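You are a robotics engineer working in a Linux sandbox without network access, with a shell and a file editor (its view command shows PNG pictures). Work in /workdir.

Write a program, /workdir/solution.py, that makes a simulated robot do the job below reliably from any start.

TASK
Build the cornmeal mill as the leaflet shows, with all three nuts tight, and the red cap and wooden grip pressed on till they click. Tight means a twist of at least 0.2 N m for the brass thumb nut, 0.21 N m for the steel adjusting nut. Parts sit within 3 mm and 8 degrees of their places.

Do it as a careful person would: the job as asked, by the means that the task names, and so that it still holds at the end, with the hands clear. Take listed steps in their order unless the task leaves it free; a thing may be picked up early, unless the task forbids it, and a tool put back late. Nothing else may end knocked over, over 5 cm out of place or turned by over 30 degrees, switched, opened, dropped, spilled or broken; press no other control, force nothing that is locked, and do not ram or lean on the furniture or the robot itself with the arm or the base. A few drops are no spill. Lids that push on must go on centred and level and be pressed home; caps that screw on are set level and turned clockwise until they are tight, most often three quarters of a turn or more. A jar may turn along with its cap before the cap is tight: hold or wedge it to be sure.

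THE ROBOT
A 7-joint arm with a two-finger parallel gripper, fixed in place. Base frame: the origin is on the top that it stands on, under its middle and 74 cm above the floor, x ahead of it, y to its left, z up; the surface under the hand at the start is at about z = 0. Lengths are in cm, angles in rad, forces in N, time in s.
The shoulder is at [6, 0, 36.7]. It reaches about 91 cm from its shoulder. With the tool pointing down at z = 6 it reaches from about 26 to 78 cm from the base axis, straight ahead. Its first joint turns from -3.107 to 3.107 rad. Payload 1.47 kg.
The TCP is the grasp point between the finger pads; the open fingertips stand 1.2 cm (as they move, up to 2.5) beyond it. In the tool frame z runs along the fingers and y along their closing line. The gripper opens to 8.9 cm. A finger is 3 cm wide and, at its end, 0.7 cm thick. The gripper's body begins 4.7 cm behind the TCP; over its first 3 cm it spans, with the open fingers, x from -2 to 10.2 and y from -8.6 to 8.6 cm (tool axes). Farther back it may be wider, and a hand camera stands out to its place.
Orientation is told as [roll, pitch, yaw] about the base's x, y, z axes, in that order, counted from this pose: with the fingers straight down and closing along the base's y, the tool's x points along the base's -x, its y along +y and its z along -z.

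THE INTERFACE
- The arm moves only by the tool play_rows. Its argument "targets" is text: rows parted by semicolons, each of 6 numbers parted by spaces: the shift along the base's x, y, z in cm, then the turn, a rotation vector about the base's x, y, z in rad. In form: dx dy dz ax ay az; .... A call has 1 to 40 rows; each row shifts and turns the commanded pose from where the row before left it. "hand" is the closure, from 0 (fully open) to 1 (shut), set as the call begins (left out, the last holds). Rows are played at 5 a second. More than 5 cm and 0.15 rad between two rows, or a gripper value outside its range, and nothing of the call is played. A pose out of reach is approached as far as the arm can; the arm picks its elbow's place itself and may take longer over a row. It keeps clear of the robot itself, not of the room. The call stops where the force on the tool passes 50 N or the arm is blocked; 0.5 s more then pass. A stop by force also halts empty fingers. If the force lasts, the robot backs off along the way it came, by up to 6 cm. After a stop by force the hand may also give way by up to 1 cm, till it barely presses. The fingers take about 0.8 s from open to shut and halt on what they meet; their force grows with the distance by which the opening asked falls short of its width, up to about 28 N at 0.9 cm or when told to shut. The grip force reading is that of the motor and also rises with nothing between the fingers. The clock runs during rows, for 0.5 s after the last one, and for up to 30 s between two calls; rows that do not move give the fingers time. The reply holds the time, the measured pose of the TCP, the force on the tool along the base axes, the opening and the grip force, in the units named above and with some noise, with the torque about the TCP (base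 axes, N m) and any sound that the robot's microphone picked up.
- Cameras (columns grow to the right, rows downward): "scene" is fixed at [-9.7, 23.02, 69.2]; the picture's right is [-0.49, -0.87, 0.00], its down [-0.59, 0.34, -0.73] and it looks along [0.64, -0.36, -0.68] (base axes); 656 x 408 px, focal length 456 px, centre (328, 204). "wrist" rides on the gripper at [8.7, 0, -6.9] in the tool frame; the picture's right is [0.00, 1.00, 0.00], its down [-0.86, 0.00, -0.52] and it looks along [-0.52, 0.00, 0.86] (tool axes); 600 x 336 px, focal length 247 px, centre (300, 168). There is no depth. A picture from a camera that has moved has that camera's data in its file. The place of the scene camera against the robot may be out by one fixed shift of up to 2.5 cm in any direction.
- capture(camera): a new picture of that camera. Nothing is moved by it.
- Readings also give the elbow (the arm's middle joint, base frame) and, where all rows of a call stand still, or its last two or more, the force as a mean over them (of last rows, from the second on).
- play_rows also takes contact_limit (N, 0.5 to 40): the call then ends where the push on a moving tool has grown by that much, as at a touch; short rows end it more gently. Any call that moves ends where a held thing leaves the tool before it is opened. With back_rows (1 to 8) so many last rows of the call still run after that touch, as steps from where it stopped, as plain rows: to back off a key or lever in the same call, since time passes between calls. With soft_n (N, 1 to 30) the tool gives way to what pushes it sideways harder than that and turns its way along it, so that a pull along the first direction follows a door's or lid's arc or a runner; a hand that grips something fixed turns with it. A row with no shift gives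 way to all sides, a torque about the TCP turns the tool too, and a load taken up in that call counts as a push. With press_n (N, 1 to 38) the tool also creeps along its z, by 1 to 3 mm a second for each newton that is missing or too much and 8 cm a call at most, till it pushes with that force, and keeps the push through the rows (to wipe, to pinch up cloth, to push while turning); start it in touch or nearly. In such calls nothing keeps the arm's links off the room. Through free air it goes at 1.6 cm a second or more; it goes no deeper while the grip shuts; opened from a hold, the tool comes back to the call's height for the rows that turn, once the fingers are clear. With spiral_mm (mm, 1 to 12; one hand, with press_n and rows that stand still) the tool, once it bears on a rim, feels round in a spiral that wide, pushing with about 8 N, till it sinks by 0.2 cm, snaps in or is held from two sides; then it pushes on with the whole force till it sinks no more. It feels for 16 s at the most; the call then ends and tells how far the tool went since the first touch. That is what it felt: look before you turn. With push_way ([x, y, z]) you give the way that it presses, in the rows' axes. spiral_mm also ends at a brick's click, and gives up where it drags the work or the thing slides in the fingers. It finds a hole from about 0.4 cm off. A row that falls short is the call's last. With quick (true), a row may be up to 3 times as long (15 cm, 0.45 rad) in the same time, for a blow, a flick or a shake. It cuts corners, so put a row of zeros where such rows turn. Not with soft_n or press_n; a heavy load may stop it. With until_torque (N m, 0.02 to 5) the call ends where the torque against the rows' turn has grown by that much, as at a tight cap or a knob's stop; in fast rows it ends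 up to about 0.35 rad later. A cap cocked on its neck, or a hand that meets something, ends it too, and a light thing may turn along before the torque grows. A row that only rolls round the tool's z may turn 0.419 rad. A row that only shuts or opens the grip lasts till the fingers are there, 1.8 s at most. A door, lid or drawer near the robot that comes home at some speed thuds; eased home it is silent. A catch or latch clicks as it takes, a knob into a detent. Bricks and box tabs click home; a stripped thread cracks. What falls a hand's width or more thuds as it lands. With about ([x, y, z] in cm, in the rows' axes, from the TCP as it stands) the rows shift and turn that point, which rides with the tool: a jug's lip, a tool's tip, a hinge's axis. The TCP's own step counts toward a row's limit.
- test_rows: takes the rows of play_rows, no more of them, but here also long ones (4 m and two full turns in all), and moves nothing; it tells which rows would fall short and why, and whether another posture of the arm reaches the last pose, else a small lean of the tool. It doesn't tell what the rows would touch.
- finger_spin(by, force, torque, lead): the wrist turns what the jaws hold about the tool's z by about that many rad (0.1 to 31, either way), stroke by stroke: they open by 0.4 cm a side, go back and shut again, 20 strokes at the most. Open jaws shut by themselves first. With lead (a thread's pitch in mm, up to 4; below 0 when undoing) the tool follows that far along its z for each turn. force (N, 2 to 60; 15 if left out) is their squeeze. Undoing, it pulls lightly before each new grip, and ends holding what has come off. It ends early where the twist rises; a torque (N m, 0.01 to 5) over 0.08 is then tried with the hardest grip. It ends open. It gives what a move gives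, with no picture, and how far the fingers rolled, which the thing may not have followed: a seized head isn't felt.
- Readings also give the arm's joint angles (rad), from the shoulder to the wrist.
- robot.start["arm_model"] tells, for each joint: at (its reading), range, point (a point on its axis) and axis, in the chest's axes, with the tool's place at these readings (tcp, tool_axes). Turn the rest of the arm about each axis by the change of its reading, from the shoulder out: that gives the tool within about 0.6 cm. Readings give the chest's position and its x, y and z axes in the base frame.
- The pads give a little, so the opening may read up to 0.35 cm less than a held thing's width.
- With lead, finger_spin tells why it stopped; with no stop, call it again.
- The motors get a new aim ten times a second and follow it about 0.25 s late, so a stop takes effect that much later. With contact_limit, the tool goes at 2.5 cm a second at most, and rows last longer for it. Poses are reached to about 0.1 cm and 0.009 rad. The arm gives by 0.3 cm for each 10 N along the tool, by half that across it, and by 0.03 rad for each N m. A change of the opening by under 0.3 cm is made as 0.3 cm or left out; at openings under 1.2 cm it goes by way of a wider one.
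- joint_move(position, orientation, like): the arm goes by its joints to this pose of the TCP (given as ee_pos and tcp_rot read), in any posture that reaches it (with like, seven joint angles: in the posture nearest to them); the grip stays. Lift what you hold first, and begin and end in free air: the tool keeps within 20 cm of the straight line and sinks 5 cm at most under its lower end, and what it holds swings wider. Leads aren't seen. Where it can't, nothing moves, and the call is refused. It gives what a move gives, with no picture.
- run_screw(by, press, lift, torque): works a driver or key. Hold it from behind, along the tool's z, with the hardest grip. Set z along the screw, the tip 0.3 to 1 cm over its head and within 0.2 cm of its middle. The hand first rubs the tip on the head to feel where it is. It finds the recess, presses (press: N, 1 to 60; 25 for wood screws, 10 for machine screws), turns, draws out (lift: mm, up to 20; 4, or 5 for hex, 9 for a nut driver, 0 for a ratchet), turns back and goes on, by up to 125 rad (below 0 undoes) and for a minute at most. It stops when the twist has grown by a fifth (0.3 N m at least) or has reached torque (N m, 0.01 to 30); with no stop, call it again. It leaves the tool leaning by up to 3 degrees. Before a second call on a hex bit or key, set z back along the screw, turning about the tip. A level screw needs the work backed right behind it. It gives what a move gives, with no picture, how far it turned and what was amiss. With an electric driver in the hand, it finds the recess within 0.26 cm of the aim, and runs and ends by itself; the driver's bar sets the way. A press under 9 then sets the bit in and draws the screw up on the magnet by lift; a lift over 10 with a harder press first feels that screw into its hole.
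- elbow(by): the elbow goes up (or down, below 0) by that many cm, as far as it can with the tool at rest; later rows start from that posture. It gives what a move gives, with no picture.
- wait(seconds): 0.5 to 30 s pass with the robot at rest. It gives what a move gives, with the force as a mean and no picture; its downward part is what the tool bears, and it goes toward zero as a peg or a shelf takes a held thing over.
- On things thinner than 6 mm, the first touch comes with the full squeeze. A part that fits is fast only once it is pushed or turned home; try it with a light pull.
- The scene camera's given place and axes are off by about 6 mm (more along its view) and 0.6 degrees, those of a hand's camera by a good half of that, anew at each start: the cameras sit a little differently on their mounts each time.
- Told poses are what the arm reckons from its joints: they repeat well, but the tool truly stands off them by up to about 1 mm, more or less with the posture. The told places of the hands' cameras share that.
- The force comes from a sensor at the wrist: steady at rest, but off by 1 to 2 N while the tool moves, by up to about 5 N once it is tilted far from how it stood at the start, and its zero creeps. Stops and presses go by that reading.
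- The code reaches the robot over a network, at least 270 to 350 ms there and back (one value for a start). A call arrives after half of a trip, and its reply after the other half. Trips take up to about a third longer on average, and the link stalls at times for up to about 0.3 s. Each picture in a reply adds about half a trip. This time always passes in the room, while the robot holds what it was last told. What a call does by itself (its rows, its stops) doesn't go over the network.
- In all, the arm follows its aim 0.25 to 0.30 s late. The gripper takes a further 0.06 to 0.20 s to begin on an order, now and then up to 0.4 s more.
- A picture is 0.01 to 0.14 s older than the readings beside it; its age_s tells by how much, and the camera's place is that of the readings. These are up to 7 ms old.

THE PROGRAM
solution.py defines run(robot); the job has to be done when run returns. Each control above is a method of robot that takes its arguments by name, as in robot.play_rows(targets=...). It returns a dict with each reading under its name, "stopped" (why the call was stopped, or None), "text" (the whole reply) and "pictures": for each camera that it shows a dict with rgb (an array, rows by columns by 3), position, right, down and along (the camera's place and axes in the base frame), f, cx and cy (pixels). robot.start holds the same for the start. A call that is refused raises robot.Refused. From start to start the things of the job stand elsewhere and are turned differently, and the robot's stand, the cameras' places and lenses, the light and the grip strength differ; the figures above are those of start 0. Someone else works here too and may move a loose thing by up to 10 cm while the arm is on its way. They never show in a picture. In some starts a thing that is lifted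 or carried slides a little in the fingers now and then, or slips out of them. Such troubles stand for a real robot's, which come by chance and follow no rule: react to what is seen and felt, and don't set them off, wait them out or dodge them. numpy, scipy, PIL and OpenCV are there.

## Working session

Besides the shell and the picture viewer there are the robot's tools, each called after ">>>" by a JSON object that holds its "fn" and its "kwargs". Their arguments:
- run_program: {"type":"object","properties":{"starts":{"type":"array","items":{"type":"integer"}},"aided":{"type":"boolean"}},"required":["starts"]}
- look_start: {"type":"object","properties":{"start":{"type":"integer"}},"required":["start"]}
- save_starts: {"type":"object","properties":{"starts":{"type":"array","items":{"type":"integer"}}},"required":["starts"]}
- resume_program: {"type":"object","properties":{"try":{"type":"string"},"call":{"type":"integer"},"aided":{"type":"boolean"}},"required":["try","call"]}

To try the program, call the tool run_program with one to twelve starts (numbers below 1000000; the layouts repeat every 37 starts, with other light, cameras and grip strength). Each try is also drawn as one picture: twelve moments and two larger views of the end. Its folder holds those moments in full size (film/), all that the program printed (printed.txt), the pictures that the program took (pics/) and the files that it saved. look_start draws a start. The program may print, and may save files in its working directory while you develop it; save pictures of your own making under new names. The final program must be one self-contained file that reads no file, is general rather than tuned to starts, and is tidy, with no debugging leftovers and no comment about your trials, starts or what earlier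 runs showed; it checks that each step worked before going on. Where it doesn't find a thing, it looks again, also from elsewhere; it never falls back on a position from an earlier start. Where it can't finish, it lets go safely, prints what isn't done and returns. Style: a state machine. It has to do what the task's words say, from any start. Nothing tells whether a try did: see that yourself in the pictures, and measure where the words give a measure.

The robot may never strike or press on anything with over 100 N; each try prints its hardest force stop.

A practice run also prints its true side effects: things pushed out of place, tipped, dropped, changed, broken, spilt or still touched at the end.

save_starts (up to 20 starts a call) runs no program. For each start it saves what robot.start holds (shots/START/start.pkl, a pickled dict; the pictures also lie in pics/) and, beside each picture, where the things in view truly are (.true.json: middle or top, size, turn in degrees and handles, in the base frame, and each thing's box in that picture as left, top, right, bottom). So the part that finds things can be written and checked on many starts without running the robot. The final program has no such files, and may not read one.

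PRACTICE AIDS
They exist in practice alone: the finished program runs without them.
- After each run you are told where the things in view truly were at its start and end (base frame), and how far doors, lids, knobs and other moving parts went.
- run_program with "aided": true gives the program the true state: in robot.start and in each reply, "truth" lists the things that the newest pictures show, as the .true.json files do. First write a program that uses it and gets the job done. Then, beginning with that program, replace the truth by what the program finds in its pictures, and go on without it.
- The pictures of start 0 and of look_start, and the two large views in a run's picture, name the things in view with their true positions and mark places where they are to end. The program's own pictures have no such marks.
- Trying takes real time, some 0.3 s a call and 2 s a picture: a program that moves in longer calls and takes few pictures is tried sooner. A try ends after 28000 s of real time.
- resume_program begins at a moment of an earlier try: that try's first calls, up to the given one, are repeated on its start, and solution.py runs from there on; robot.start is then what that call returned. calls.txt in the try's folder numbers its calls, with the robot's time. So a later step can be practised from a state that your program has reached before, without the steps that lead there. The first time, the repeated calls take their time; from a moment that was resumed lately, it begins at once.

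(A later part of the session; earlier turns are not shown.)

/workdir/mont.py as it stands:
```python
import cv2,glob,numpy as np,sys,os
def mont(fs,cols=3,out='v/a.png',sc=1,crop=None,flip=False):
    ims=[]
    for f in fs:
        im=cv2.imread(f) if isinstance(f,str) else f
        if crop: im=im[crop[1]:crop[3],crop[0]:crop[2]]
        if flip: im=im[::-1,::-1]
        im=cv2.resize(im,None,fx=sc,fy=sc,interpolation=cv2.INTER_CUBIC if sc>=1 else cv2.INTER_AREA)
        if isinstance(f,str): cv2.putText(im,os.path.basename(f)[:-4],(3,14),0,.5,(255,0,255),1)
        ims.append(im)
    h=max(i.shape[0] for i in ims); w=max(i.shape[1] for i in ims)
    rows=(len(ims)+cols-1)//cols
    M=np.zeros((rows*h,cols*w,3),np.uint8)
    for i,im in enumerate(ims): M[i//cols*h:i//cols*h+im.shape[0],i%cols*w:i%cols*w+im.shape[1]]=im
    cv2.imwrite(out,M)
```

```bash
cd /workdir && cat src/b_solids.py src/c_models.py
```

```text
# ---------------------------------------------------------------- solids and their edges

def line_samples(a, b, step):
    a, b = np.asarray(a, float), np.asarray(b, float)
    count = max(1, int(norm(b - a) / step + 0.37))
    points = a + (np.arange(count)[:, None] + 0.5) / count * (b - a)
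    return points, np.tile((b - a) / norm(b - a), (count, 1))


def circle_samples(radius, z, at, step):
    count = max(14, min(72, int(2 * PI * radius / step + 0.37)))
    angle = (np.arange(count) + 0.5) * 2 * PI / count
    cos, sin, zero = np.cos(angle), np.sin(angle), np.zeros(count)
    return np.c_[at[0] + radius * cos, at[1] + radius * sin, zero + z], np.c_[-sin, cos, zero]


def ring_of(corners, z):
    points = [(*corner, z) for corner in corners]
    return list(zip(points, points[1:] + points[:1]))


def oblong(x0, x1, y0, y1):
    return [(x0, y0), (x1, y0), (x1, y1), (x0, y1)]


def hexagon(radius):
    return [(radius * math.cos(PI / 6 + k * PI / 3), radius * math.sin(PI / 6 + k * PI / 3)) for k in range(6)]


class Lines:
    """Straight edges without a body."""
    planes = None

    def __init__(self, segments):
        self.segments = segments

    def edges(self, eye, step):
        return [line_samples(a, b, step) for a, b in self.segments]


class Hole:
    """The rim of a round hole."""
    planes = None

    def __init__(self, radius, z, at=(0, 0)):
        self.radius, self.z, self.at = radius, z, at

    def edges(self, eye, step):
        return [circle_samples(self.radius, self.z, self.at, step / 2)]


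class Hull(Lines):
    """The convex body on some corners; only the given segments count as its visible edges."""

    def __init__(self, corners, segments=()):
        super().__init__(segments)
        corners = np.asarray(corners, float)
        hull = ConvexHull(corners)
        faces, first = np.unique(hull.equations.round(5), axis=0, return_index=True)
        self.planes = hull.equations[first] * [1, 1, 1, -1]
        on_face = np.abs(corners @ faces[:, :3].T + faces[:, 3]) < 2e-3
        self.frame = [(corners[i], corners[j]) for i in hull.vertices for j in hull.vertices
                      if i < j and np.sum(on_face[i] & on_face[j]) > 1]
        self.corners = corners[hull.vertices]

    def skin(self, step):
        return np.vstack([self.corners, self.corners.mean(0)] + [line_samples(a, b, step)[0] for a, b in self.frame])


class Round:
    """An upright cylinder or cone; `rims` tells whether its lower and its upper rim show as edges."""

    def __init__(self, radius, z0, z1, top=None, at=(0, 0), rims=(True, True)):
        self.r0, self.r1 = radius, radius if top is None else top
        self.z0, self.z1, self.at, self.rims = z0, z1, np.asarray(at, float), rims
        self.slope = (self.r1 - self.r0) / (z1 - z0)
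        angle = np.arange(20) * PI / 10
        normals = np.c_[np.cos(angle), np.sin(angle), np.full(20, -self.slope)]
        offsets = normals[:, :2] @ self.at + 0.985 * self.r0 - self.slope * z0
        sides = np.c_[normals, offsets] / math.hypot(1, self.slope)
        self.planes = np.vstack([sides, [0, 0, 1, z1], [0, 0, -1, -z0]])

    def side(self, angle, step):
        way = np.array([math.cos(angle), math.sin(angle)])
        return line_samples([*(self.at + self.r0 * way), self.z0], [*(self.at + self.r1 * way), self.z1], step)

    def edges(self, eye, step):
        found = [circle_samples(r, z, self.at, step)
                 for r, z, shown in zip((self.r0, self.r1), (self.z0, self.z1), self.rims) if shown]
        away = eye[:2] - self.at
        ratio = (self.r0 + self.slope * (eye[2] - self.z0)) / max(norm(away), 1e-6)
        if abs(ratio) < 0.97:
            found += [self.side(math.atan2(away[1], away[0]) + sign * math.acos(ratio), step) for sign in (-1, 1)]
        return found

    def skin(self, step):
        return np.vstack([circle_samples(self.r0, self.z0, self.at, step)[0],
                          circle_samples(self.r1, self.z1, self.at, step)[0], [*self.at, (self.z0 + self.z1) / 2]]
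                         + [self.side(k * PI / 3, step)[0] for k in range(6)])


def prism(corners, z0, z1, shown=True):
    segments = ring_of(corners, z0) + ring_of(corners, z1) + [((*c, z0), (*c, z1)) for c in corners]
    return Hull([(*c, z) for c in corners for z in (z0, z1)], segments if shown else ())


def block(x0, x1, y0, y1, z0, z1, shown=True):
    return prism(oblong(x0, x1, y0, y1), z0, z1, shown)


class Shape:
    """Solids and bodiless edges that make up one rigid thing. `step` is the spacing of its edge samples."""

    def __init__(self, pieces, step=0.2):
        self.pieces, self.step = pieces, step
        self.solids = [piece for piece in pieces if piece.planes is not None]
        self.skin = np.vstack([solid.skin(max(0.5, step)) for solid in self.solids] or [np.zeros((1, 3))])
        self.low, self.high = self.skin.min(0), self.skin.max(0)
        self.middle, self.radius = (self.low + self.high) / 2, norm(self.high - self.low) / 2

    def hides(self, points, eye, grow=-0.02):
        """Which of the points the shape hides from the eye (all in its own frame)."""
        result = np.zeros(len(points), bool)
        rays = points - eye
        share = np.clip(rays @ (self.middle - eye) / (np.sum(rays * rays, 1) + 1e-9), 0, 1)
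        if np.all(np.linalg.norm(eye + share[:, None] * rays - self.middle, axis=1) > self.radius + 0.2):
            return result
        for solid in self.solids:
            normals, offsets = solid.planes[:, :3], solid.planes[:, 3] + grow
            start = points @ normals.T - offsets
            change = normals @ eye - offsets - start
            change[np.abs(change) < 1e-9] = 1e-9
            crossing = -start / change
            enter = np.where(change < 0, crossing, 0).max(1)
            leave = np.where(change > 0, crossing, 1).min(1)
            result |= np.maximum(enter, 0) < np.minimum(leave, 0.88)
        return result

    def edges(self, eye, step=None):
        """Points on the edges that the eye sees, and the edges' directions there."""
        found = [edge for piece in self.pieces for edge in piece.edges(eye, step or self.step)]
        points, tangents = np.vstack([e[0] for e in found]), np.vstack([e[1] for e in found])
        seen = ~self.hides(points, eye)
        return points[seen], tangents[seen]

    def distance(self, points, cap=3.0):
        """About how near the nearest of the points comes, up to `cap`; below zero if one is inside."""
        points = points[np.all((points > self.low - cap) & (points < self.high + cap), axis=1)]
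        if not len(points):
            return cap
        return min(cap, *(float((points @ s.planes[:, :3].T - s.planes[:, 3]).max(1).min()) for s in self.solids))


# ---------------------------------------------------------------- the robot's own shape (tool frame)

PAD_HALF = 1.5
WIDEST = 8.9
CAMERA_PITCH = 0.5433
CAMERA_MOUNT = pose((8.663, 0, -6.957), rot((0, -CAMERA_PITCH, 0)) @ rot((0, 0, PI / 2)))
ARM_AXIS = np.array([6.0, 0.0, 0.0])


def fingertip(opening):
    """How far the fingertips stand beyond the TCP: they swing on links of 5.5 cm."""
    return math.sqrt(5.5 ** 2 - (opening / 2 - 0.9) ** 2) - 3.0


@functools.lru_cache(maxsize=None)
def pads(opening):
    tip, gap = fingertip(opening), opening / 2
    return Shape([block(-PAD_HALF, PAD_HALF, *sorted((side * gap, side * (gap + 0.7))), tip - 3.9, tip)
                  for side in (-1, 1)])


@functools.lru_cache(maxsize=None)
def hand(opening):
    """All of the hand but its pads."""
    tip, gap = fingertip(opening), opening / 2
    reach = np.interp(opening, (0, 2.7, 5.7, WIDEST), (5.0, 6.2, 7.5, 8.6))
    level = np.interp(opening, (0, 2.7, 5.7, WIDEST), (-4.0, -4.3, -5.0, -6.4))
    palm = [(x * s, y * t, z) for x, y, z in ((2.0, 4.6, -4.7), (2.3, 5.1, -5.6), (3.75, 4.7, -14), (3.75, 3.8, -15))
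            for s in (-1, 1) for t in (-1, 1)]
    lens = [(x, y, z) for x in (-1.25, 1.25) for y in (-1.25, 1.25) for z in (-2.5, -0.2)]
    strut = [(x, y, z + t) for x, z in ((3.2, -12.4), (8.4, -8.9)) for y in (-0.5, 0.5) for t in (-0.5, 0.5)]
    pieces = [Hull(palm), Hull(apply(CAMERA_MOUNT, lens)), Hull(strut), block(-5.6, -3, -1.7, 1.7, -11.7, -8.2),
              Round(4.0, -19, -15), block(-1, 1, -5.4, -3, -17.5, -15.4)]
    for side in (-1, 1):
        knuckle = [(gap + 0.1, tip - 3.9), (gap + 1.5, tip - 3.8), (gap + 1.6, tip - 5), (gap * 0.3 + 0.2, -4.9),
                   (gap * 0.3 + 1.8, -5.5)]
        link = [(gap + 1.0, tip - 4.2), (gap + 3.5, tip - 5.3), (reach, level), (reach - 0.4, level - 1),
                (4.5, level - 2.4)]
        pieces += [block(-0.95, 0.95, *sorted((side * (gap + 0.7), side * (gap + 1.25))), tip - 4.2, tip - 0.95),
                   Hull([(x, side * y, z) for y, z in knuckle for x in (-1.55, 1.55)]),
                   Hull([(x, side * y, z) for y, z in link for x in (-0.7, 0.7)])]
    return Shape(pieces, 0.7)


def finger_edges(opening):
    """The fingers' outline as the wrist camera sees it."""
    tip, segments = fingertip(opening), []
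    for side in (-1, 1):
        face = side * (opening / 2 + 0.02)
        segments += [((1.5, face + side * 0.24, tip - 0.15), (1.5, face + side * 0.58, tip - 0.15)),
                     ((1.2, face, tip - 0.12), (-1.2, face, tip - 0.12)),
                     ((-1.48, face, tip - 0.4), (-1.48, face, tip - 3.0))]
    return Shape([Lines(segments)], 0.12)


# the robot's stand, with the margin that the arm keeps from it by itself
STAND = Shape([Hull([(*corner, z) for inset, z in ((1.1, 4.5), (0, 5.6), (0, 10.7), (1.1, 11.8))
                     for corner in oblong(-13, 14.1 - inset, -14.3 + inset, 24.3 - inset)]),
               Round(11.3, 0, 6), Round(5.6, 10, 42, at=(6, 0)), Round(3.2, 10, 70, at=(0, 16))], 1.0)


# ---------------------------------------------------------------- the things (each in its own frame, foot at z = 0)

class Kind:
    """What a thing looks like: its shape, its colour at the `probes`, and the turn after which it looks
    the same (0 if it is round). It is searched for by its `outline` from above, at places `grid` apart."""

    def __init__(self, name, shape, colour, probes, period=0.0, grid=0.3):
        self.name, self.shape, self.colour, self.period, self.grid = name, shape, colour, period, grid
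        self.probes = np.array(probes, float)
        self.height = float(shape.high[2])
        points, tangents = shape.edges(np.array([0, -1.0, 500.0]))
        chosen = np.flatnonzero((np.abs(tangents[:, 2]) < 0.95) & (points[:, 2] > 0.05))
        chosen = chosen[(np.arange(min(40, len(chosen))) * 0.618 % 1 * len(chosen)).astype(int)]
        self.outline = points[chosen], tangents[chosen]


def around(radius, z):
    return [(radius * math.cos(k * PI / 3), radius * math.sin(k * PI / 3), z) for k in range(6)]


def disc(name, colour, radius, height, bore):
    return Kind(name, Shape([Round(radius, 0, height), Hole(bore, height)], 0.15), colour,
                around((radius + bore) / 2, height))


def tray(name, colour, rim):
    sides = ((-12.5, 12.5, -15.5, -14.8), (-12.5, 12.5, 14.8, 15.5), (-12.5, -11.8, -15.5, 15.5),
             (11.8, 12.5, -15.5, 15.5))
    outline = [((x, -13.5, rim + 0.01), (x, 13.5, rim + 0.01)) for x in (-12.45, 12.45)]
    outline += [((-10.5, y, rim + 0.01), (10.5, y, rim + 0.01)) for y in (-15.45, 15.45)]
    pieces = [block(*side, 0, rim, shown=False) for side in sides]
    shape = Shape(pieces + [Lines(outline)], 0.7)
    probes = [(x, y, TRAY_FLOOR + 0.05) for x in (-10.5, -3.5, 3.5, 10.5) for y in (-13.5, -4.5, 4.5, 13.5)]
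    return Kind(name, shape, colour, probes, PI, 1.0)


def on_leaflet(x, up, off=0.0):
    return x, up * math.sin(LEAFLET_LEAN) - off, up * math.cos(LEAFLET_LEAN)


TRAY_FLOOR = 0.4
DECK, APRON, SLOT_TOP, SLOT_MOUTH = 6.18, 1.13, 4.49, -6.5
SPINDLE_TOP, STUD_TOP, STUD_X, DOWEL_X, CRANK_PIN_X = 20.45, 8.4, 7.5, 1.8, 7.5
KNOB_END, RACK_X, RACK_FLOOR = 6.6, 2.5, 0.3
LEAFLET_LEAN, LEAFLET_HALF, LEAFLET_UP = 0.52, 21.7, 31.0

BASE = Kind("mill base", Shape(
    [block(-9.48, 9.48, -9.98, 6.48, 0.46, APRON), block(-9.48, 9.48, -6.48, 6.48, SLOT_TOP, DECK),
     block(-9.48, -3.46, -6.47, 6.47, APRON, SLOT_TOP), block(3.46, 9.48, -6.47, 6.47, APRON, SLOT_TOP),
     block(-3.5, 3.5, 2.2, 6.48, APRON, SLOT_TOP, shown=False),
     Round(0.38, DECK, SPINDLE_TOP - 0.1, rims=(False, True))]
    + [Hole(0.51, DECK, (x, 0)) for x in (-DOWEL_X, DOWEL_X)]
    + [Round(0.26, DECK, STUD_TOP - 0.04, at=(x, 0), rims=(False, False)) for x in (-STUD_X, STUD_X)], 0.4),
    "dark", [(x, y, DECK) for x in (-8, -4, 4, 8) for y in (-5, 5)] + [(x, -9, APRON) for x in (-7, 7)],
    2 * PI, 0.8)
LEAFLET = Kind("leaflet", Shape(
    [Hull([p for x in (-LEAFLET_HALF, LEAFLET_HALF)
           for p in (on_leaflet(x, 0), on_leaflet(x, LEAFLET_UP), (x, 18, 0))]),
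     Lines([(on_leaflet(x, 0, 0.05), on_leaflet(x, LEAFLET_UP, 0.05)) for x in (-LEAFLET_HALF, LEAFLET_HALF)]
           + [(on_leaflet(-LEAFLET_HALF, up, 0.05), on_leaflet(LEAFLET_HALF, up, 0.05))
              for up in (0.1, LEAFLET_UP)])], 1.0),
    "pale", [on_leaflet(x, up, 0.1) for x in (-20, -12.5, -4, 4, 12.5, 20) for up in (1.5, 9.5, 17)],
    2 * PI, 1.5)
WALL = Shape([block(-70, 70, 18.5, 30, 0, 90)], 5.0)
GREY_TRAY, YELLOW_TRAY = tray("grey tray", "grey", 1.6), tray("yellow tray", "lemon", 1.2)
RACK = Kind("dowel rack", Shape([block(-4.48, 4.48, -1.98, 1.98, 0, 1.2)]
                                + [Hole(0.57, 1.2, (x, 0)) for x in (-RACK_X, RACK_X)], 0.3), "wood",
            [(x, y, 1.2) for x in (-3.8, 0, 3.8) for y in (-1.3, 1.3)], PI, 0.5)
BOX = Kind("scoop box", Shape(
    [block(-3.25, 3.25, -4.15, 4.15, 0, 2.72), Lines(ring_of(oblong(-2.95, 2.95, -3.85, 3.85), 2.72)),
     block(-0.78, 0.78, -6.47, -4.15, 0.55, 2.43)], 0.3),
    "brass", [(0, y, 2.43) for y in (-4.9, -5.4, -5.9)], 2 * PI, 0.5)
DOWEL = Kind("dowel", Shape([Round(0.49, 0.05, 2.94)], 0.12), "grey", [(0, 0, 3.0)])
LOWER = Kind("lower burr", Shape([Round(2.84, 0, 1.79), Hole(0.44, 1.79)]
                                 + [Hole(0.53, 1.79, (x, 0)) for x in (-DOWEL_X, DOWEL_X)]),
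             "grey", around(1.0, 1.79), PI)
BEARING = disc("bearing", "bronze", 1.08, 0.85, 0.43)
UPPER = Kind("upper burr", Shape([Round(2.85, 0, 1.6), Round(1.14, 1.6, 7.41), prism(hexagon(0.94), 7.41, 8.62),
                                  Hole(0.43, 8.62)]), "grey", around(2.0, 1.6), PI / 3)
HOUSING = Kind("housing", Shape(
    [Round(3.68, 0, 4.12), Round(2.59, 4.12, 5.82), Hole(2.19, 5.82), block(-8.78, 8.78, -1.2, 1.2, 0, 0.67)]
    + [Hole(0.35, 0.67, (x, 0)) for x in (-STUD_X, STUD_X)], 0.3), "green", around(3.15, 4.12), PI, 0.5)
THUMB_NUT = Kind("thumb nut", Shape([Round(0.75, 0, 0.62, rims=(True, False)), Round(1.23, 0.62, 1.8),
                                     Hole(0.28, 1.8)], 0.15), "brass", around(0.75, 1.8))
HOPPER = Kind("hopper", Shape([Round(2.14, 0.88, 4.2, top=4.71, rims=(False, True)), Hole(4.28, 4.2),
                               Round(2.1, 0, 0.88, rims=(False, False))], 0.3), "pale", around(3.9, 4.2), grid=0.4)
CRANK = Kind("crank", Shape(
    [Round(1.7, 0, 1.17), Lines(ring_of(hexagon(0.945), 1.17)),
     Hull([(x, y, z) for x in (1.4, 8.5) for y in (-0.77, 0.77) for z in (0, 1.09)],
          [pair for z in (0, 1.09) for pair in ring_of(oblong(1.6, 8.5, -0.77, 0.77), z)[:3]]),
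     Round(0.4, 1.09, 3.5, at=(CRANK_PIN_X, 0), rims=(False, True))]),
    "green", [(x, 0, 1.17) for x in (-1.3, 1.5, 3, 4.5, 6)], 2 * PI, 0.5)
SPACER = disc("spacer", "dark", 1.45, 0.85, 0.43)
STEEL_NUT = disc("adjusting nut", "grey", 1.52, 1.39, 0.38)
GRIP = Kind("wooden grip", Shape([Round(1.08, 0, 2.63, rims=(True, False)),
                                  Round(1.25, 2.63, 3.15, top=1.47, rims=(False, False)),
                                  Round(1.47, 3.15, 4.24, rims=(False, True)),
                                  Round(1.3, 4.24, 4.8, top=0.6, rims=(False, False))], 0.15),
            "wood", around(0.8, 4.5))
CAP = Kind("red cap", Shape([Round(0.86, 0, 1.32), Round(0.75, 1.32, 1.7, top=0.3, rims=(False, False))], 0.12),
           "red", around(0.45, 1.5))


class Thing:
    """A thing at a known place."""

    def __init__(self, kind, frame):
        self.kind, self.frame, self.fitted = kind, frame, False

    @property
    def position(self):
        return self.frame[:3, 3]
```

```bash
cd /workdir && cat src/e_world.py src/h_scout.py
```

```text
# ---------------------------------------------------------------- what stands where

def gap(shape, frame, other, other_frame, cap=3.0):
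    """About how far two shapes are apart, up to `cap`."""
    relative = inv(other_frame) @ frame
    apart = norm(apply(relative, shape.middle) - other.middle) - shape.radius - other.radius
    if apart > cap:
        return cap
    near = other.distance(apply(relative, shape.skin), cap)
    return near if near < -0.3 else min(near, shape.distance(apply(inv(relative), other.skin), cap))


class World:
    """The things found so far, and the `mirages`: kinds and places that were seen, but where nothing was felt."""

    def __init__(self):
        self.things, self.mirages = [], []

    def all(self, *kinds):
        return [thing for thing in self.things if thing.kind in kinds]

    def first(self, kind):
        return next(iter(self.all(kind)), None)

    def loose(self, *kinds):
        return [thing for thing in self.all(*kinds) if not thing.fitted]

    def screens(self, *but):
        """The things that can hide others."""
        return [thing for thing in self.things if thing not in but and thing.kind not in TRAYS]

    def floor(self, points):
        """The height of the table, of a tray's floor or of the base's deck under the points."""
        heights = np.zeros(len(points))
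        for thing in self.all(*TRAYS) + self.all(BASE):
            local = apply(inv(thing.frame), points)[:, :2]
            heights[np.all(np.abs(local) < thing.kind.shape.high[:2], axis=1)] = (
                DECK if thing.kind is BASE else TRAY_FLOOR)
        return heights

    def places(self, grid, near=None, within=None, deck=False):
        """A grid of places where things can stand: round a point, or all over the arm's reach."""
        centre, radius = (ARM_AXIS, 94.0) if near is None else (near, within)
        steps = np.arange(-radius, radius + 1e-6, grid)
        points = np.stack(np.meshgrid(centre[0] + steps, centre[1] + steps, [0.0]), -1).reshape(-1, 3)
        points = points[(np.linalg.norm(points[:, :2] - centre[:2], axis=1) <= radius) & (points[:, 0] > 0)]
        for thing in self.all(LEAFLET) if deck else self.all(BASE, LEAFLET):
            local, shape = apply(inv(thing.frame), points)[:, :2], thing.kind.shape
            points = points[np.any((local < shape.low[:2]) | (local > shape.high[:2]), axis=1)]
        points[:, 2] = self.floor(points)
        return points

    def rate(self, kind, guess, views, but=()):
        """Fits a thing near a guess. Returns how sure that is (up to 1) and its pose."""
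        screens = self.screens(*but)
        views = best_views(kind, guess, views, screens, 5)
        if not views:
            return 0.0, guess
        widest = min(9.0, max(4.0, 2 * kind.grid * views[0].scale(guess[:3, 3])))
        radii = np.geomspace(widest, 1.5, 4 + (widest > 5)).round(1)
        frame, agreed, share = locate(kind, guess, views, screens, shift=2 * kind.grid, turn=0.2, radii=radii)
        colour = colour_share(kind, frame, views, screens)
        return agreed * min(1.0, 0.3 + share) * (0.35 + 0.65 * colour), frame

    def search(self, kinds, views, near=None, within=None, deck=False):
        """Adds those of the kinds (one entry for each thing wanted) that the views show; returns the new things."""
        rated = []
        for kind in dict.fromkeys(kinds):
            places = self.places(kind.grid, near, within, deck)
            if kind in (BASE, LEAFLET, *TRAYS):
                places[:, 2] = 0
            rated += [(*self.rate(kind, guess, views), kind)
                      for guess in proposals(kind, views, places, 3 + kinds.count(kind))]
        wanted, found = list(kinds), []
        for sureness, frame, kind in sorted(rated, key=lambda entry: -entry[0]):
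            free = kind in TRAYS and all(norm(frame[:3, 3] - other.position) > 22 for other in self.all(*TRAYS))
            free = free or kind not in TRAYS and all(
                gap(kind.shape, frame, other.kind.shape, other.frame) > -0.15 for other in self.screens())
            free = free and all(kind is not other or norm(frame[:3, 3] - place) > 1 for other, place in self.mirages)
            DEBUG.append((kind.name, round(sureness, 2), frame[:2, 3].round(1).tolist(), round(math.degrees(yaw_of(frame))), free and kind in wanted))  #D
            if sureness > SURE and kind in wanted and free:
                wanted.remove(kind)
                found.append(Thing(kind, frame))
                self.things.append(found[-1])
        return found


DEBUG = []  #D
SURE = 0.3
TRAYS = (GREY_TRAY, YELLOW_TRAY)
PARTS = [BOX, LOWER, BEARING, UPPER, HOUSING, THUMB_NUT, THUMB_NUT, HOPPER, CRANK, SPACER, STEEL_NUT, GRIP, CAP]


# ---------------------------------------------------------------- looking round

OVERVIEWS = ((34, 1.0, 0.1), (40, 0.65, 0.6), (40, -0.1, 0.6), (34, 0.0, 0.1))
SIDE_VIEWS = ((36, 1.7, 0.5), (36, -0.9, 0.5))
# twist, tilt and roll of the hand, the camera's distance, the base's offset in the picture, and the opening
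ROUND_VIEWS = ((-2.4, 0, 0, 31, 0, 8.9), (-1.5, -0.4, 0, 30, 7, 8.9), (-0.7, 0.3, 0, 33, -9, 5.3),
               (0, 0, 0.35, 31, 0, 5.3), (0.9, 0.5, 0, 30, 0, 2.7), (2.3, -0.3, 0, 31, -6, 8.9))


class Scout:
    """Takes the camera to where it sees things, and keeps the world up to date."""

    def __init__(self, pilot):
        self.pilot, self.arm, self.world = pilot, pilot.arm, pilot.world

    def view_from(self, radius, heading, tilt):
        """A list with the view from high over a place."""
        place = ARM_AXIS + (radius * math.cos(heading), radius * math.sin(heading), 35)
        self.pilot.travel(pose(place, hand_axes(heading + PI, tilt)))
        return [self.arm.look()]

    def view_of(self, point, distance, twist=0.0, tilts=(0.5, 0.7, 0.3, 0.9, 0.0), roll=0.0, aside=0.0, above=0.0):
        """A list with a view of the point, or an empty one if there is no room for that."""
        for extra in (0, 4, 8):
            for tilt in tilts:
                spot = self.pilot.viewpoint(point, distance + extra, twist, tilt, roll, aside, above)
                if spot:
                    self.pilot.travel(spot[0], joints=spot[1])
                    return [self.arm.look()]
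        return []

    def survey(self):
        """Finds the base, calibrates the camera on it, and finds everything else."""
        arm, world = self.arm, self.world
        world.things = []
        arm.shift(max(0.0, 35 - arm.tool[2, 3]) * UP, 4.0, hand=1.0)
        arm.unwind()
        views = [view for spot in OVERVIEWS for view in self.view_from(*spot)]
        if not world.search([BASE], views):
            views += [view for spot in SIDE_VIEWS for view in self.view_from(*spot)]
            if not world.search([BASE], views):
                raise Setback("the mill base is not in sight", "survey")
        base = world.first(BASE)
        world.search([LEAFLET], views, base.position, 40)
        around_base = []
        for twist, tilt, roll, distance, aside, opening in ROUND_VIEWS:
            arm.grip(opening)
            around_base += self.view_of(base.position + 8 * UP, distance, twist, (tilt,), roll, aside)
        frame, arm.correction, agreed = calibrate(base.frame, around_base)
        if len(around_base) < 4 or agreed < 0.55:
            raise Setback("the pictures of the mill base do not agree", "survey")
        base.frame, world.things = upright(*frame[:2, 3], 0, yaw_of(frame)), [base]
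        for view in views + around_base:
            view.correct(arm.correction)
        world.search([LEAFLET], views + around_base, base.position, 40)
        world.search(list(TRAYS), views + around_base)
        arm.grip(0)
        for thing in world.all(*TRAYS):
            views += self.view_of(thing.position, 38, 0.0, above=7) + self.view_of(thing.position, 30, 0.6, above=4)
        world.search(PARTS + [RACK], views)
        self.find_dowels(views)

    def find_dowels(self, views):
        """Adds the dowels that the views show in the rack's holes."""
        world = self.world
        for rack in world.all(RACK):
            for hole in (rack.frame @ upright(x, 0, RACK_FLOOR) for x in (-RACK_X, RACK_X)):
                known = [thing.position for thing in world.all(DOWEL)] + [place for _, place in world.mirages]
                if all(norm(hole[:3, 3] - place) > 1 for place in known) and world.rate(DOWEL, hole, views)[0] > SURE:
                    world.things.append(Thing(DOWEL, hole))

    def seek(self, kind, near=None):
        """Looks for a thing that is missing: first round the place where it was, then everywhere."""
        world, views = self.world, []
        spots = [(near, distance, twist) for distance, twist in ((24, 0.0), (27, 1.2), (30, -1.2)) if near is not None]
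        spots += [(thing.position, 34, twist) for twist in (-0.7, 1.3) for thing in world.all(*TRAYS, BASE)]
        looks = [functools.partial(self.view_of, *spot, above=5) for spot in spots]
        looks += [functools.partial(self.view_from, *spot) for spot in OVERVIEWS + SIDE_VIEWS]
        self.arm.grip(0)
        for look in looks:
            views += look()
            if len(views) > 1:
                if kind is DOWEL:
                    world.search([] if world.all(RACK) else [RACK], views[-3:])
                    self.find_dowels(views[-3:])
                if world.loose(kind) or world.search([kind], views[-3:], deck=True):
                    return True
        return False

    def confirm(self, thing, views):
        """Brings a thing's pose up to date from the views. A thing that has gone is looked for round about in the
        last of them, and forgotten if it is not found. Tells whether it was where it was thought to be."""
        world, kind = self.world, thing.kind
        for rack in world.all(RACK) if kind is DOWEL else []:
            place = inv(rack.frame) @ thing.frame
            if abs(place[0, 3]) < 3 and abs(place[1, 3]) < 0.5 and place[2, 3] < 0.6:
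                there = self.confirm(rack, views)
                thing.frame = rack.frame @ place
                if there and world.rate(kind, thing.frame, views[-1:], (thing,))[0] > 0.15:
                    return True
                world.things.remove(thing)
                return False
        sureness, frame = world.rate(kind, thing.frame, views[-1:], (thing,))
        print('confirm', kind.name, round(sureness, 2), frame[:3, 3] - thing.position, round(wrap(yaw_of(frame) - yaw_of(thing.frame)), 3))  #D
        if sureness < 0.45:
            world.things.remove(thing)
            found = world.search([kind], views[-1:], thing.position, 14)
            if found and norm(found[0].position - frame[:3, 3]) > 0.5 or not found and sureness < SURE:
                return False
            world.things = [other for other in world.things if other not in found] + [thing]
        change = change_to(thing.frame, frame)
        thing.frame = frame
        if norm(change[:3]) < 0.15 and len(views) > 1:
            thing.frame = locate(kind, frame, views, world.screens(thing), 0.1, 0.05, radii=(2, 1.5))[0]
        return norm(change[:3]) < 0.6 and norm(change[3:]) < 0.15

    def refresh(self, view, near):
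        """Follows up the loose things round a place that have been moved."""
        world = self.world
        for thing in world.loose(*PARTS):
            shown = view.shows(apply(thing.frame, thing.kind.outline[0]), world.screens(thing)).mean()
            if 1 < norm(thing.position - near) < 16 and shown > 0.8 and view.scale(thing.position) > 9:
                if world.rate(thing.kind, thing.frame, [view], (thing,))[0] < 0.15:
                    print('refresh', thing.kind.name)  #D
                    world.things.remove(thing)
                    if not world.search([thing.kind], [view], thing.position, 12):
                        world.things.append(thing)

    def find_turn(self, thing):
        """Brings the turn of a thing on the spindle up to date; tells whether it was seen."""
        views, screens = [], self.world.screens(thing)
        guesses = [thing.frame @ upright(yaw=turn) for turn in np.linspace(-0.7, 0.7, 36)]
        for twist in (0.0, 1.3, -1.3):
            views += self.view_of(apply(thing.frame, thing.kind.shape.middle), 18, twist)
            fits = [locate(thing.kind, guess, views, screens, 0.05, 0.1, 0.05) for guess in guesses if views]
            frame, agreed, _ = max(fits, key=lambda found: found[1], default=(None, 0, 0))
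            print('turn', round(agreed, 2), np.degrees(yaw_of(frame)))  #D
            if agreed > 0.45:
                thing.frame = upright(*thing.position, yaw_of(frame))
                return True
        return False

    def relocate(self):
        """Finds the base anew, and takes along what is fitted to it."""
        world, base = self.world, self.world.first(BASE)
        views = [view for twist in (0.0, 1.3, -1.3) for view in self.view_of(base.position + 6 * UP, 33, twist)]
        guesses = [base.frame] + proposals(BASE, views, World().places(BASE.grid, base.position, 14), 3)
        sureness, frame = max((world.rate(BASE, guess, views, (base,)) for guess in guesses), key=lambda r: r[0])
        print('relocate', round(sureness, 2), change_to(base.frame, frame))  #D
        if sureness < SURE:
            raise Setback("the mill base is not in sight", "relocate")
        move = upright(*frame[:2, 3], 0, yaw_of(frame)) @ inv(base.frame)
        for thing in world.things:
            if thing is base or thing.fitted:
                thing.frame = move @ thing.frame
```

```bash
cd /workdir && cat src/f_arm.py; cat dev_tail.py; cat vt.py | head -60; cat w1.py
```

```text
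# ---------------------------------------------------------------- the arm

DOWNWARD = np.diag([-1.0, 1.0, -1.0])
TOOL_GIVE = np.diag([0.015, 0.015, 0.03])
JOINT_GIVE = np.diag(0.01 / np.array([1500, 1500, 1000, 1000, 1000, 800, 800]))
FELL_SHORT = "out of reach, approached as far as the arm can"
REFUSED = "refused"
EASY = np.array([PI, PI, 0, PI, 0, PI, 2.2])
HANDY_WRIST = 2.7


class Setback(Exception):
    """A step did not go as meant. `retry` names the state that takes it up."""

    def __init__(self, reason, retry="recover"):
        super().__init__(reason)
        self.retry = retry


def hand_axes(yaw, tilt=0.0, roll=0.0):
    """The tool's axes. At yaw 0 the camera is on the -x side; a positive tilt raises it over the fingers."""
    return rot((0, 0, yaw)) @ rot((0, tilt, 0)) @ rot((roll, 0, 0)) @ DOWNWARD


def bearing(point):
    return math.atan2(point[1] - ARM_AXIS[1], point[0] - ARM_AXIS[0])


class Kinematics:
    """The arm's joints, from the model that the robot tells."""

    def __init__(self, start):
        model, chest = start["arm_model"], np.array(start["chest position"])
        self.rest, self.limits = np.array(model["at"]), np.array(model["range"]).T
        self.points, self.axes = np.array(model["point"]) + chest, np.array(model["axis"], float)
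        self.axes /= np.linalg.norm(self.axes, axis=1)[:, None]
        self.tool = pose(model["tcp"] + chest, Rotation.from_matrix(np.array(model["tool_axes"]).T).as_matrix())

    def forward(self, joints):
        """The tool's pose, and a point on each joint's axis with its direction."""
        turn, shift, points, axes = np.eye(3), np.zeros(3), np.empty((7, 3)), np.empty((7, 3))
        for k, change in enumerate(joints - self.rest):
            points[k], axes[k] = turn @ self.points[k] + shift, turn @ self.axes[k]
            turn = turn @ rot(self.axes[k] * change)
            shift = points[k] - turn @ self.points[k]
        return pose(shift, turn) @ self.tool, points, axes

    def solve(self, target, seed=None, wrist=2.95):
        """Joint angles for a pose, well inside their ranges and with the elbow upright; None if there are none.
        The last joint keeps within `wrist`."""
        heading = bearing(target[:3, 3] - 24 * target[:3, 2])
        if seed is None:
            seed = (heading, 0.3, 0, 1.4, 0, 0.9, wrap(heading - math.atan2(-target[0, 1], target[1, 1]) - PI))
        joints = np.array(seed, float)
        for _ in range(40):
            tool, points, axes = self.forward(joints)
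            error = np.r_[(target[:3, 3] - tool[:3, 3]) / 30, rotvec(target[:3, :3] @ tool[:3, :3].T)]
            slopes = np.vstack([np.cross(axes, tool[:3, 3] - points).T / 30, axes.T])
            pull = (np.clip(joints, -EASY, EASY) - joints) * (0, 0, 0.3, 0.6, 0.15, 0, 0.6)
            damping = np.eye(6) * (1e-5 + 0.05 * error @ error)
            change = pull + slopes.T @ np.linalg.solve(slopes @ slopes.T + damping, error - slopes @ pull)
            if np.abs(change).max() < 4e-3 and np.abs(error).max() < 1e-3:
                break
            joints += change * min(1.0, 0.5 / np.abs(change).max())
            joints[:6] = np.clip(joints[:6], self.limits[0, :6] + 0.08, self.limits[1, :6] - 0.08)
            joints[6] = wrap(joints[6])
        return joints if np.abs(error).max() < 2e-3 and joints[3] > 0.55 and abs(joints[6]) < wrist else None

    def give(self, joints):
        """The matrix that tells how far a force moves the fingertips: a push from below also moves them outward."""
        tool, points, axes = self.forward(joints)
        levers = np.cross(axes, apply(tool, (0, 0, 2)) - points)
        return levers.T @ JOINT_GIVE @ levers + tool[:3, :3] @ TOOL_GIVE @ tool[:3, :3].T

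    def links(self, joints):
        """The tool's pose, and the middles of balls of 5 cm radius that cover the forearm and the wrist."""
        tool, points, axes = self.forward(joints)
        forearm = points[5] - np.arange(0, 36, 3.0)[:, None] * axes[4]
        wrist = tool[:3, 3] - np.array([[21.0], [24.0], [27.0]]) * tool[:3, 2]
        return tool, np.vstack([forearm, wrist, (points[5] + wrist[1]) / 2])


class Arm:
    """The robot's controls, in terms of poses. `aim` is the commanded pose, about which the tool wanders a little."""

    def __init__(self, robot):
        self.robot, self.reading, self.kinematics = robot, robot.start, Kinematics(robot.start)
        self.aim, self.correction, self.clicks = self.tool, np.eye(4), 0

    @property
    def tool(self):
        return pose(self.reading["ee_pos"], hand_axes(*self.reading["tcp_rot"][::-1]))

    @property
    def joints(self):
        return np.array(self.reading["joint angles"])

    @property
    def opening(self):
        return self.reading["opening"]

    @property
    def force(self):
        return np.array(self.reading["wrist_force"])

    @property
    def twist(self):
        return self.reading["moment"][2]

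    def call(self, control, **arguments):
        """Works one of the robot's controls; tells why it was stopped or refused, if it was."""
        try:
            self.reading = getattr(self.robot, control)(**arguments)
        except self.robot.Refused as refusal:
            return f"{REFUSED}: {refusal}"
        self.clicks += "snap" in str(self.reading.get("heard"))
        return self.reading["stopped"] or self.reading.get(FELL_SHORT)

    def play(self, rows, **options):
        """Plays up to 40 rows that lie on one line; tells why they were stopped, if they were."""
        text = ";".join(" ".join(f"{value:.5f}" for value in row) for row in rows)
        stopped = self.call("play_rows", targets=text, **options)
        whole, tool = np.sum(rows, 0), self.tool
        for part in (slice(0, 3), slice(3, 6)) if stopped else ():
            got = change_to(self.aim, tool)[part] @ whole[part] / max(1e-12, whole[part] @ whole[part])
            whole[part] *= np.clip(got, -0.5, 1.2)
        self.aim = nudged(self.aim, whole)
        unloaded = shifted(tool, -self.kinematics.give(self.joints) @ self.force)
        slack = change_to(self.aim, unloaded)
        if "now the measured one" in self.reading["text"] or norm(slack[:3]) > 2.5 or norm(slack[3:]) > 0.15:
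            self.aim = tool
        elif "press_n" in options:
            self.aim = unloaded
        return stopped

    def line(self, target, step=2.0, turn=0.12, **options):
        whole = change_to(self.aim, target)
        count = min(40, max(1, math.ceil(max(norm(whole[:3]) / step, norm(whole[3:]) / turn))))
        return self.play([whole / count] * count, **options)

    def shift(self, shift, step=2.0, **options):
        return self.line(shifted(self.aim, shift), step, **options)

    def press(self, place, most, floor, idle):
        """Pushes down along the upright line through `place`, by stages, till the tool has sunk to the height
        `floor`, something clicks, or it sinks no more under the force `most`. `idle` is the force reading without a
        touch."""
        clicks = self.clicks
        for _ in range(40):
            height, felt, give = self.tool[2, 3], self.force - idle, self.kinematics.give(self.joints)
            more = min(4.0, most - felt[2])
            target = shifted(place, -give @ np.r_[0.6 * felt[:2], max(0.0, felt[2]) + more])
            target[2, 3] = self.aim[2, 3] - more * give[2, 2]
            stopped = self.line(target, 0.08)
            rests = more < 2 and self.tool[2, 3] > height - 0.015
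            if stopped or rests or self.clicks > clicks or self.tool[2, 3] < floor:
                break

    def turn(self, angle, step=0.4, sink=0.0, **options):
        """Turns the tool about the upright through it, counter-clockwise, as it sinks by `sink`."""
        count = min(40, max(1, math.ceil(abs(angle) / step)))
        return self.play([np.array([0, 0, -sink, 0, 0, angle]) / count] * count, **options)

    def swing(self, target, joints):
        """Moves to a pose by the joints or, where the robot finds no such way, warily along the straight line."""
        angles = Rotation.from_matrix(target[:3, :3] @ DOWNWARD).as_euler("xyz")
        stopped = self.call("joint_move", position=target[:3, 3].tolist(), orientation=angles.tolist(),
                            like=joints.tolist())
        if stopped and stopped.startswith(REFUSED):
            return self.line(target, 3.0, contact_limit=10)
        self.aim = self.tool if stopped else target
        return stopped

    def unwind(self):
        """Turns the wrist away from its limit, and sets the elbow upright."""
        if abs(self.joints[2]) > 0.5:
            self.turn(math.copysign(1.8, self.joints[6]))
            self.call("elbow", by=25)

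    def grip(self, opening):
        self.play([np.zeros(6)] * 4, hand=float(np.clip(1 - opening / WIDEST, 0, 1)))

    def rest(self, seconds=0.5):
        self.call("wait", seconds=seconds)

    def look(self):
        self.rest()
        return View(self.robot.capture(camera="wrist")["pictures"]["wrist"], self.opening, self.correction)


class Pilot:
    """Keeps the arm clear of things. `load` is the held thing's shape with its pose in the tool's frame."""

    def __init__(self, arm, kinematics, world):
        self.arm, self.kinematics, self.world = arm, kinematics, world

    def obstacles(self, but=()):
        found = [(thing.kind.shape, thing.frame) for thing in self.world.things if thing not in but]
        return found + [(STAND, np.eye(4))] + [(WALL, thing.frame) for thing in self.world.all(LEAFLET)]

    @staticmethod
    def room(bodies, obstacles, cap=3.0, table=True):
        """The least gap, up to `cap`, between the bodies and the obstacles or the table."""
        for shape, frame in bodies:
            if table:
                cap = min(cap, float((shape.skin @ frame[2, :3]).min() + frame[2, 3]))
            for other, other_frame in obstacles:
                cap = gap(shape, frame, other, other_frame, cap)
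                if cap < 0:
                    return cap
        return cap

    def arm_room(self, joints, obstacles, cap=3.0):
        balls = self.kinematics.links(joints)[1]
        return min(shape.distance(apply(inv(frame), balls), cap + 5) for shape, frame in obstacles
                   if shape is not STAND) - 5 if len(obstacles) > 1 else cap

    def room_at(self, joints, opening, load, obstacles, cap=3.0, tool=None):
        tool = self.kinematics.forward(joints)[0] if tool is None else tool
        bodies = [(pads(opening), tool), (hand(opening), tool)] + ([(load[0], tool @ load[1])] if load else [])
        return min(self.room(bodies, obstacles, cap), self.arm_room(joints, obstacles, cap))

    def waypoints(self, first, second, level):
        """Postures from one posture to another, by the joints; with `level`, such that what is held stays upright."""
        kinematics, change = self.kinematics, second - first
        legs = math.ceil(max(abs(change[0]) / 1.2, np.abs(change).max() / (0.7 if level else 3.2), 0.1))
        postures = [first + change * leg / legs for leg in range(legs + 1)]
        ends = [kinematics.forward(joints)[0] for joints in (first, second)]
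        for leg in range(1, legs if level else 1):
            tool = kinematics.forward(postures[leg])[0]
            turn = tool[:3, :3] @ ends[0][:3, :3].T
            axes = rot((0, 0, math.atan2(turn[1, 0] - turn[0, 1], turn[0, 0] + turn[1, 1]))) @ ends[0][:3, :3]
            place = (*tool[:2, 3], max(tool[2, 3], min(end[2, 3] for end in ends)))
            better = kinematics.solve(pose(place, axes), postures[leg])
            if better is not None and np.abs(better - postures[leg]).max() < 0.9:
                postures[leg] = better
        return postures

    def route(self, start, goal, opening, load=None, but=()):
        """Postures that lead clear of all things from over one posture to over another, as low as can be; or None."""
        obstacles, forward = self.obstacles(but), self.kinematics.forward
        ends = [self.room_at(joints, opening, load, obstacles) for joints in (start, goal)]

        def clear(first, second, margin, straight=False):
            tool, shift = forward(first)[0], forward(second)[0][:3, 3] - forward(first)[0][:3, 3]
            count = int(max(norm(shift) / 1.5, np.abs(second - first).max() / 0.07)) + 2
            return all(self.room_at(first + share * (second - first), opening, load, obstacles, margin + 0.1,
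                                    shifted(tool, share * shift) if straight else None) > margin
                       for share in np.arange(1, count + 1) * 0.618 % 1)

        def climb(joints, height):
            """Postures that lead up to a height: straight up, and then inward where the arm's reach ends."""
            tool = forward(joints)[0]
            rise, inward = height - tool[2, 3], -rot((0, 0, bearing(tool[:3, 3])))[:, 0]
            if rise < 1:
                return [joints]
            for way in (0, 4, 8, 12, -4, -8):
                for seed in (joints, None):
                    top = self.kinematics.solve(shifted(tool, rise * UP + way * inward), seed)
                    if top is not None:
                        below = (self.kinematics.solve(shifted(tool, up * UP), joints) for up in np.arange(rise, 0, -3))
                        return [next((each for each in below if each is not None), joints), top] if way else [top]
            return None

        lowest = min(forward(joints)[0][2, 3] for joints in (start, goal))
        for height in lowest + np.arange(0, 40, 3.0):
            up, down = climb(start, height), climb(goal, height)
            if up is None or down is None:
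                continue
            postures = up + self.waypoints(up[-1], down[-1], load is not None)[1:-1] + down[::-1]
            if (all(clear(*leg, 2.0) for leg in zip(postures, postures[1:]))
                    and (up[0] is start or clear(start, up[0], min(0.6, ends[0] - 0.2), True))
                    and (down[0] is goal or clear(down[0], goal, min(0.6, ends[1] - 0.2), True))):
                return postures
        return None

    def travel(self, target, load=None, but=(), joints=None):
        """Takes the tool to a pose: straight up, across by the joints and straight down."""
        arm, forward = self.arm, self.kinematics.forward
        goal, stopped = self.kinematics.solve(target) if joints is None else joints, None
        for _ in range(3):
            start = arm.joints
            postures = None if goal is None or stopped else self.route(start, goal, round(arm.opening, 1), load, but)
            if postures is None:
                raise Setback("there is no clear way")
            stopped = postures[0] is not start and arm.line(forward(postures[0])[0], 3.0)
            if np.abs(arm.joints - postures[0]).max() < 0.3:
                break
        for posture in postures[1:]:
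            stopped = stopped or arm.swing(forward(posture)[0], posture)
        stopped = stopped or (postures[-1] is not goal and arm.line(target, 3.0))
        if stopped:
            raise Setback(f"the arm was stopped on its way ({stopped})")

    def viewpoint(self, point, distance, twist=0.0, tilt=0.5, roll=0.0, aside=0.0, above=0.0):
        """A pose, with its posture, from which the camera looks at a point; or None if it is not free."""
        axes = hand_axes(bearing(point) + PI + twist, tilt, roll)
        mount = axes @ CAMERA_MOUNT[:3]
        target = pose(point - mount @ [aside, -above, distance, 1], axes)
        joints = self.kinematics.solve(target, wrist=HANDY_WRIST)
        if joints is None or self.room_at(joints, WIDEST, None, self.obstacles()) < 2.5:
            return None
        return target, joints




def hook(job,state):
    job.arm.robot.job=job; job.arm.robot.state=state
    if state=='choose' or state in DEV.get('save',()):
        th=job.world.things
        pickle.dump(dict(state=state,things=[(t.kind.name,t.frame,t.fitted) for t in th],cor=job.arm.correction,kin=job.pilot.kinematics.__dict__,done=job.done,
            thing=th.index(job.thing) if job.thing in th else None,held=job.held,seat=job.seat,proud=job.proud,origin=job.origin,joints=job.arm.joints,plan=job.plan and (job.plan.grasp.__dict__,job.plan.poses,job.plan.then,job.plan.stroke),aim=job.arm.aim),open(f'st_{job.arm.robot.n}.pkl','wb'))
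        print('saved',job.arm.robot.n,'cpu',round(time.process_time()))
    if state=='choose' and job.done>=DEV.get('until',99) or state in DEV.get('halt',()): raise Done()
    if state in('insert','release','screw','park') and job.held is not None: print('true hold',job.arm.robot.hold_error(job))
class Done(Exception): pass
def run(robot):
    robot=Spy(robot); state='survey'
    if DEV.get('resume'):
        S=pickle.load(open(DEV['resume'],'rb')); robot.n=int(DEV['resume'].split('st_')[-1][:-4])
        global Kinematics
        K=Kinematics.__new__(Kinematics); K.__dict__=S['kin']; Kinematics=lambda s:K
        job=Job(robot); job.arm.rest()
        kinds={k.name:k for k in globals().values() if isinstance(k,Kind)}
        for n,F,f in S['things']:
            job.world.things.append(Thing(kinds[n],F)); job.world.things[-1].fitted=f
        job.arm.correction=S["cor"]; job.arm.aim=job.arm.tool if DEV.get("fresh") else S.get("aim",job.arm.aim); job.done=S['done']; state=S['state']; job.held=S['held']; job.seat=S["seat"]; job.proud=S.get("proud"); job.origin=S.get("origin")
        if S['thing'] is not None: job.thing=job.world.things[S['thing']]
        if S['plan']:
            g=Grasp.__new__(Grasp); g.__dict__=S['plan'][0]; job.plan=Plan(g,*S['plan'][1:])
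    else: job=Job(robot)
    robot.job=job
    try:
        if 'experiment' in globals(): experiment(job)
        else: job.run(state)
    except Done: pass
    except Exception:
        print(traceback.format_exc(limit=-3)); DEV["save"]=("end",); hook(job,"end")
    print('cpu',round(time.process_time()))
    pickle.dump(dict(pics=robot.pics,tags=robot.tags,truth=list(robot.truth.values()),now=robot.now,world=[(t.kind.name,t.frame) for t in job.world.things],cor=job.arm.correction,start={k:v for k,v in robot.start.items() if k!='pictures'}),open('survey.pkl','wb'))
import pickle,glob,time,sys
exec(''.join(open(f).read() for f in sorted(glob.glob('src/[a-g]_*.py'))))
from mont import mont
np.set_printoptions(suppress=True,precision=3,linewidth=150)
def load(s):
    sh,T=pickle.load(open(f'runs/009_start{s}/shots.pkl','rb'))
    return [(t,View(p,o,np.eye(4))) for t,p,o in sh],T
def tframe(t):
    a=np.radians(t['yaw']); F=upright(t['centre'][0],t['centre'][1],t['foot_top_z'][0],a)
    off={'cornmeal mill base':(0,1.75),'meal scoop box':(0,1.15),'green crank':(-3.4,0)}.get(t['name'],(0,0))
    return F@upright(*off)
def draw(view,items,sc=1,box=None):
    im=view.image[:,:,::-1].clip(0,255).astype(np.uint8)
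    x0,y0,x1,y1=box or (0,0,600,336)
    im=cv2.resize(im[y0:y1,x0:x1],None,fx=sc,fy=sc,interpolation=cv2.INTER_CUBIC)
    for shape,F in items:
        s=Sighting(view,shape,lambda u:inv(view.camera)@F,bare=not shape.solids); uv,_=s.select(0)
        for p in (uv-[x0,y0])*sc-.5: cv2.circle(im,tuple((p*16).astype(int)),13,(255,0,255),-1,cv2.LINE_AA,4)
    return im
def gridpts(g,z=0):
    x,y=np.meshgrid(np.arange(0,95,g),np.arange(-60,62,g)); P=np.c_[x.ravel(),y.ravel(),np.full(x.size,z)]
    return P[np.hypot(P[:,0]-6,P[:,1])<92]
NAMES={'cornmeal mill base':BASE,'meal scoop box':BOX,'steel dowel':DOWEL,'lower grinding burr':LOWER,'bronze bearing':BEARING,'upper grinding burr':UPPER,'green burr housing':HOUSING,'cream hopper':HOPPER,'green crank':CRANK,'black spacer':SPACER,'brass thumb nut':THUMB_NUT,'steel adjusting nut':STEEL_NUT,'red spindle cap':CAP,'wooden crank grip':GRIP,'mill leaflet':LEAFLET,'speckled enamel tray':GREY_TRAY,'pale yellow enamel tray':YELLOW_TRAY}
def err(kind,F,T):
    c=[tframe(t) for t in T if NAMES.get(t['name']) is kind]
    if kind is LEAFLET: c=[f@upright(0,-9.65) for f in c]
    if kind is RACK:
        d=[tframe(t)[:3,3] for t in T if 'dowel' in t['name']]; c=[upright(*(d[0]+d[1])/2,math.atan2(*(d[1]-d[0])[1::-1]))]
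    if not c: return 99,0
    G=min(c,key=lambda G:norm(G[:2,3]-F[:2,3]))
    return round(norm(G[:2,3]-F[:2,3]),2), round(math.degrees(wrap(yaw_of(F)-yaw_of(G),kind.period))) if kind.period else 0
KINDS={k.name:k for k in list(NAMES.values())+[RACK]}
def loadw(d):
    D=pickle.load(open(f'runs/{d}/survey.pkl','rb')); W=World(); W.things=[Thing(KINDS[n],F) for n,F in D['world']]
    return W,D
def loadv(D): return [View(p,o,D['cor']) for p,o in D['pics']]
def loads(path):
    S=pickle.load(open('runs/'+path+'.pkl','rb')); W=World()
    for n,F,f in S['things']: W.things.append(Thing(KINDS[n],F)); W.things[-1].fitted=f
    K=Kinematics.__new__(Kinematics); K.__dict__=S['kin']
    return S,W,K,Planner(Pilot(None,K,W))
exec(open('vt.py').read())
import sys
def tagged(run):
    W,D=loadw(run); V=loadv(D)
    return [(v,t) for v,t in zip(V,D['tags'])]
def crop(view,kind,F,size=380,over=True,pad=1.25):
    uv=view.project(apply(F,kind.shape.skin)); c=(uv.min(0)+uv.max(0))/2; h=max(16,(uv.max(0)-uv.min(0)).max()/2*pad)
    sc=size/(2*h); M=np.array([[sc,0,size/2-sc*(c[0]-.5)-.5],[0,sc,size/2-sc*(c[1]-.5)-.5]])
    im=cv2.warpAffine(view.image[:,:,::-1].clip(0,255).astype(np.uint8),M,(size,size),flags=cv2.INTER_CUBIC)
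    if over:
        s=Sighting(view,kind.shape,lambda u:view.back@F); uv,_=s.select(0)
        for p in (uv-c)*sc+size/2-.5: cv2.circle(im,tuple((p*16).astype(int)),18,(255,0,255),-1,cv2.LINE_AA,4)
    return im
def grid(ims,n,path):
    while len(ims)%n: ims.append(np.zeros_like(ims[0]))
    cv2.imwrite(path,np.vstack([np.hstack(ims[i:i+n]) for i in range(0,len(ims),n)]))
```

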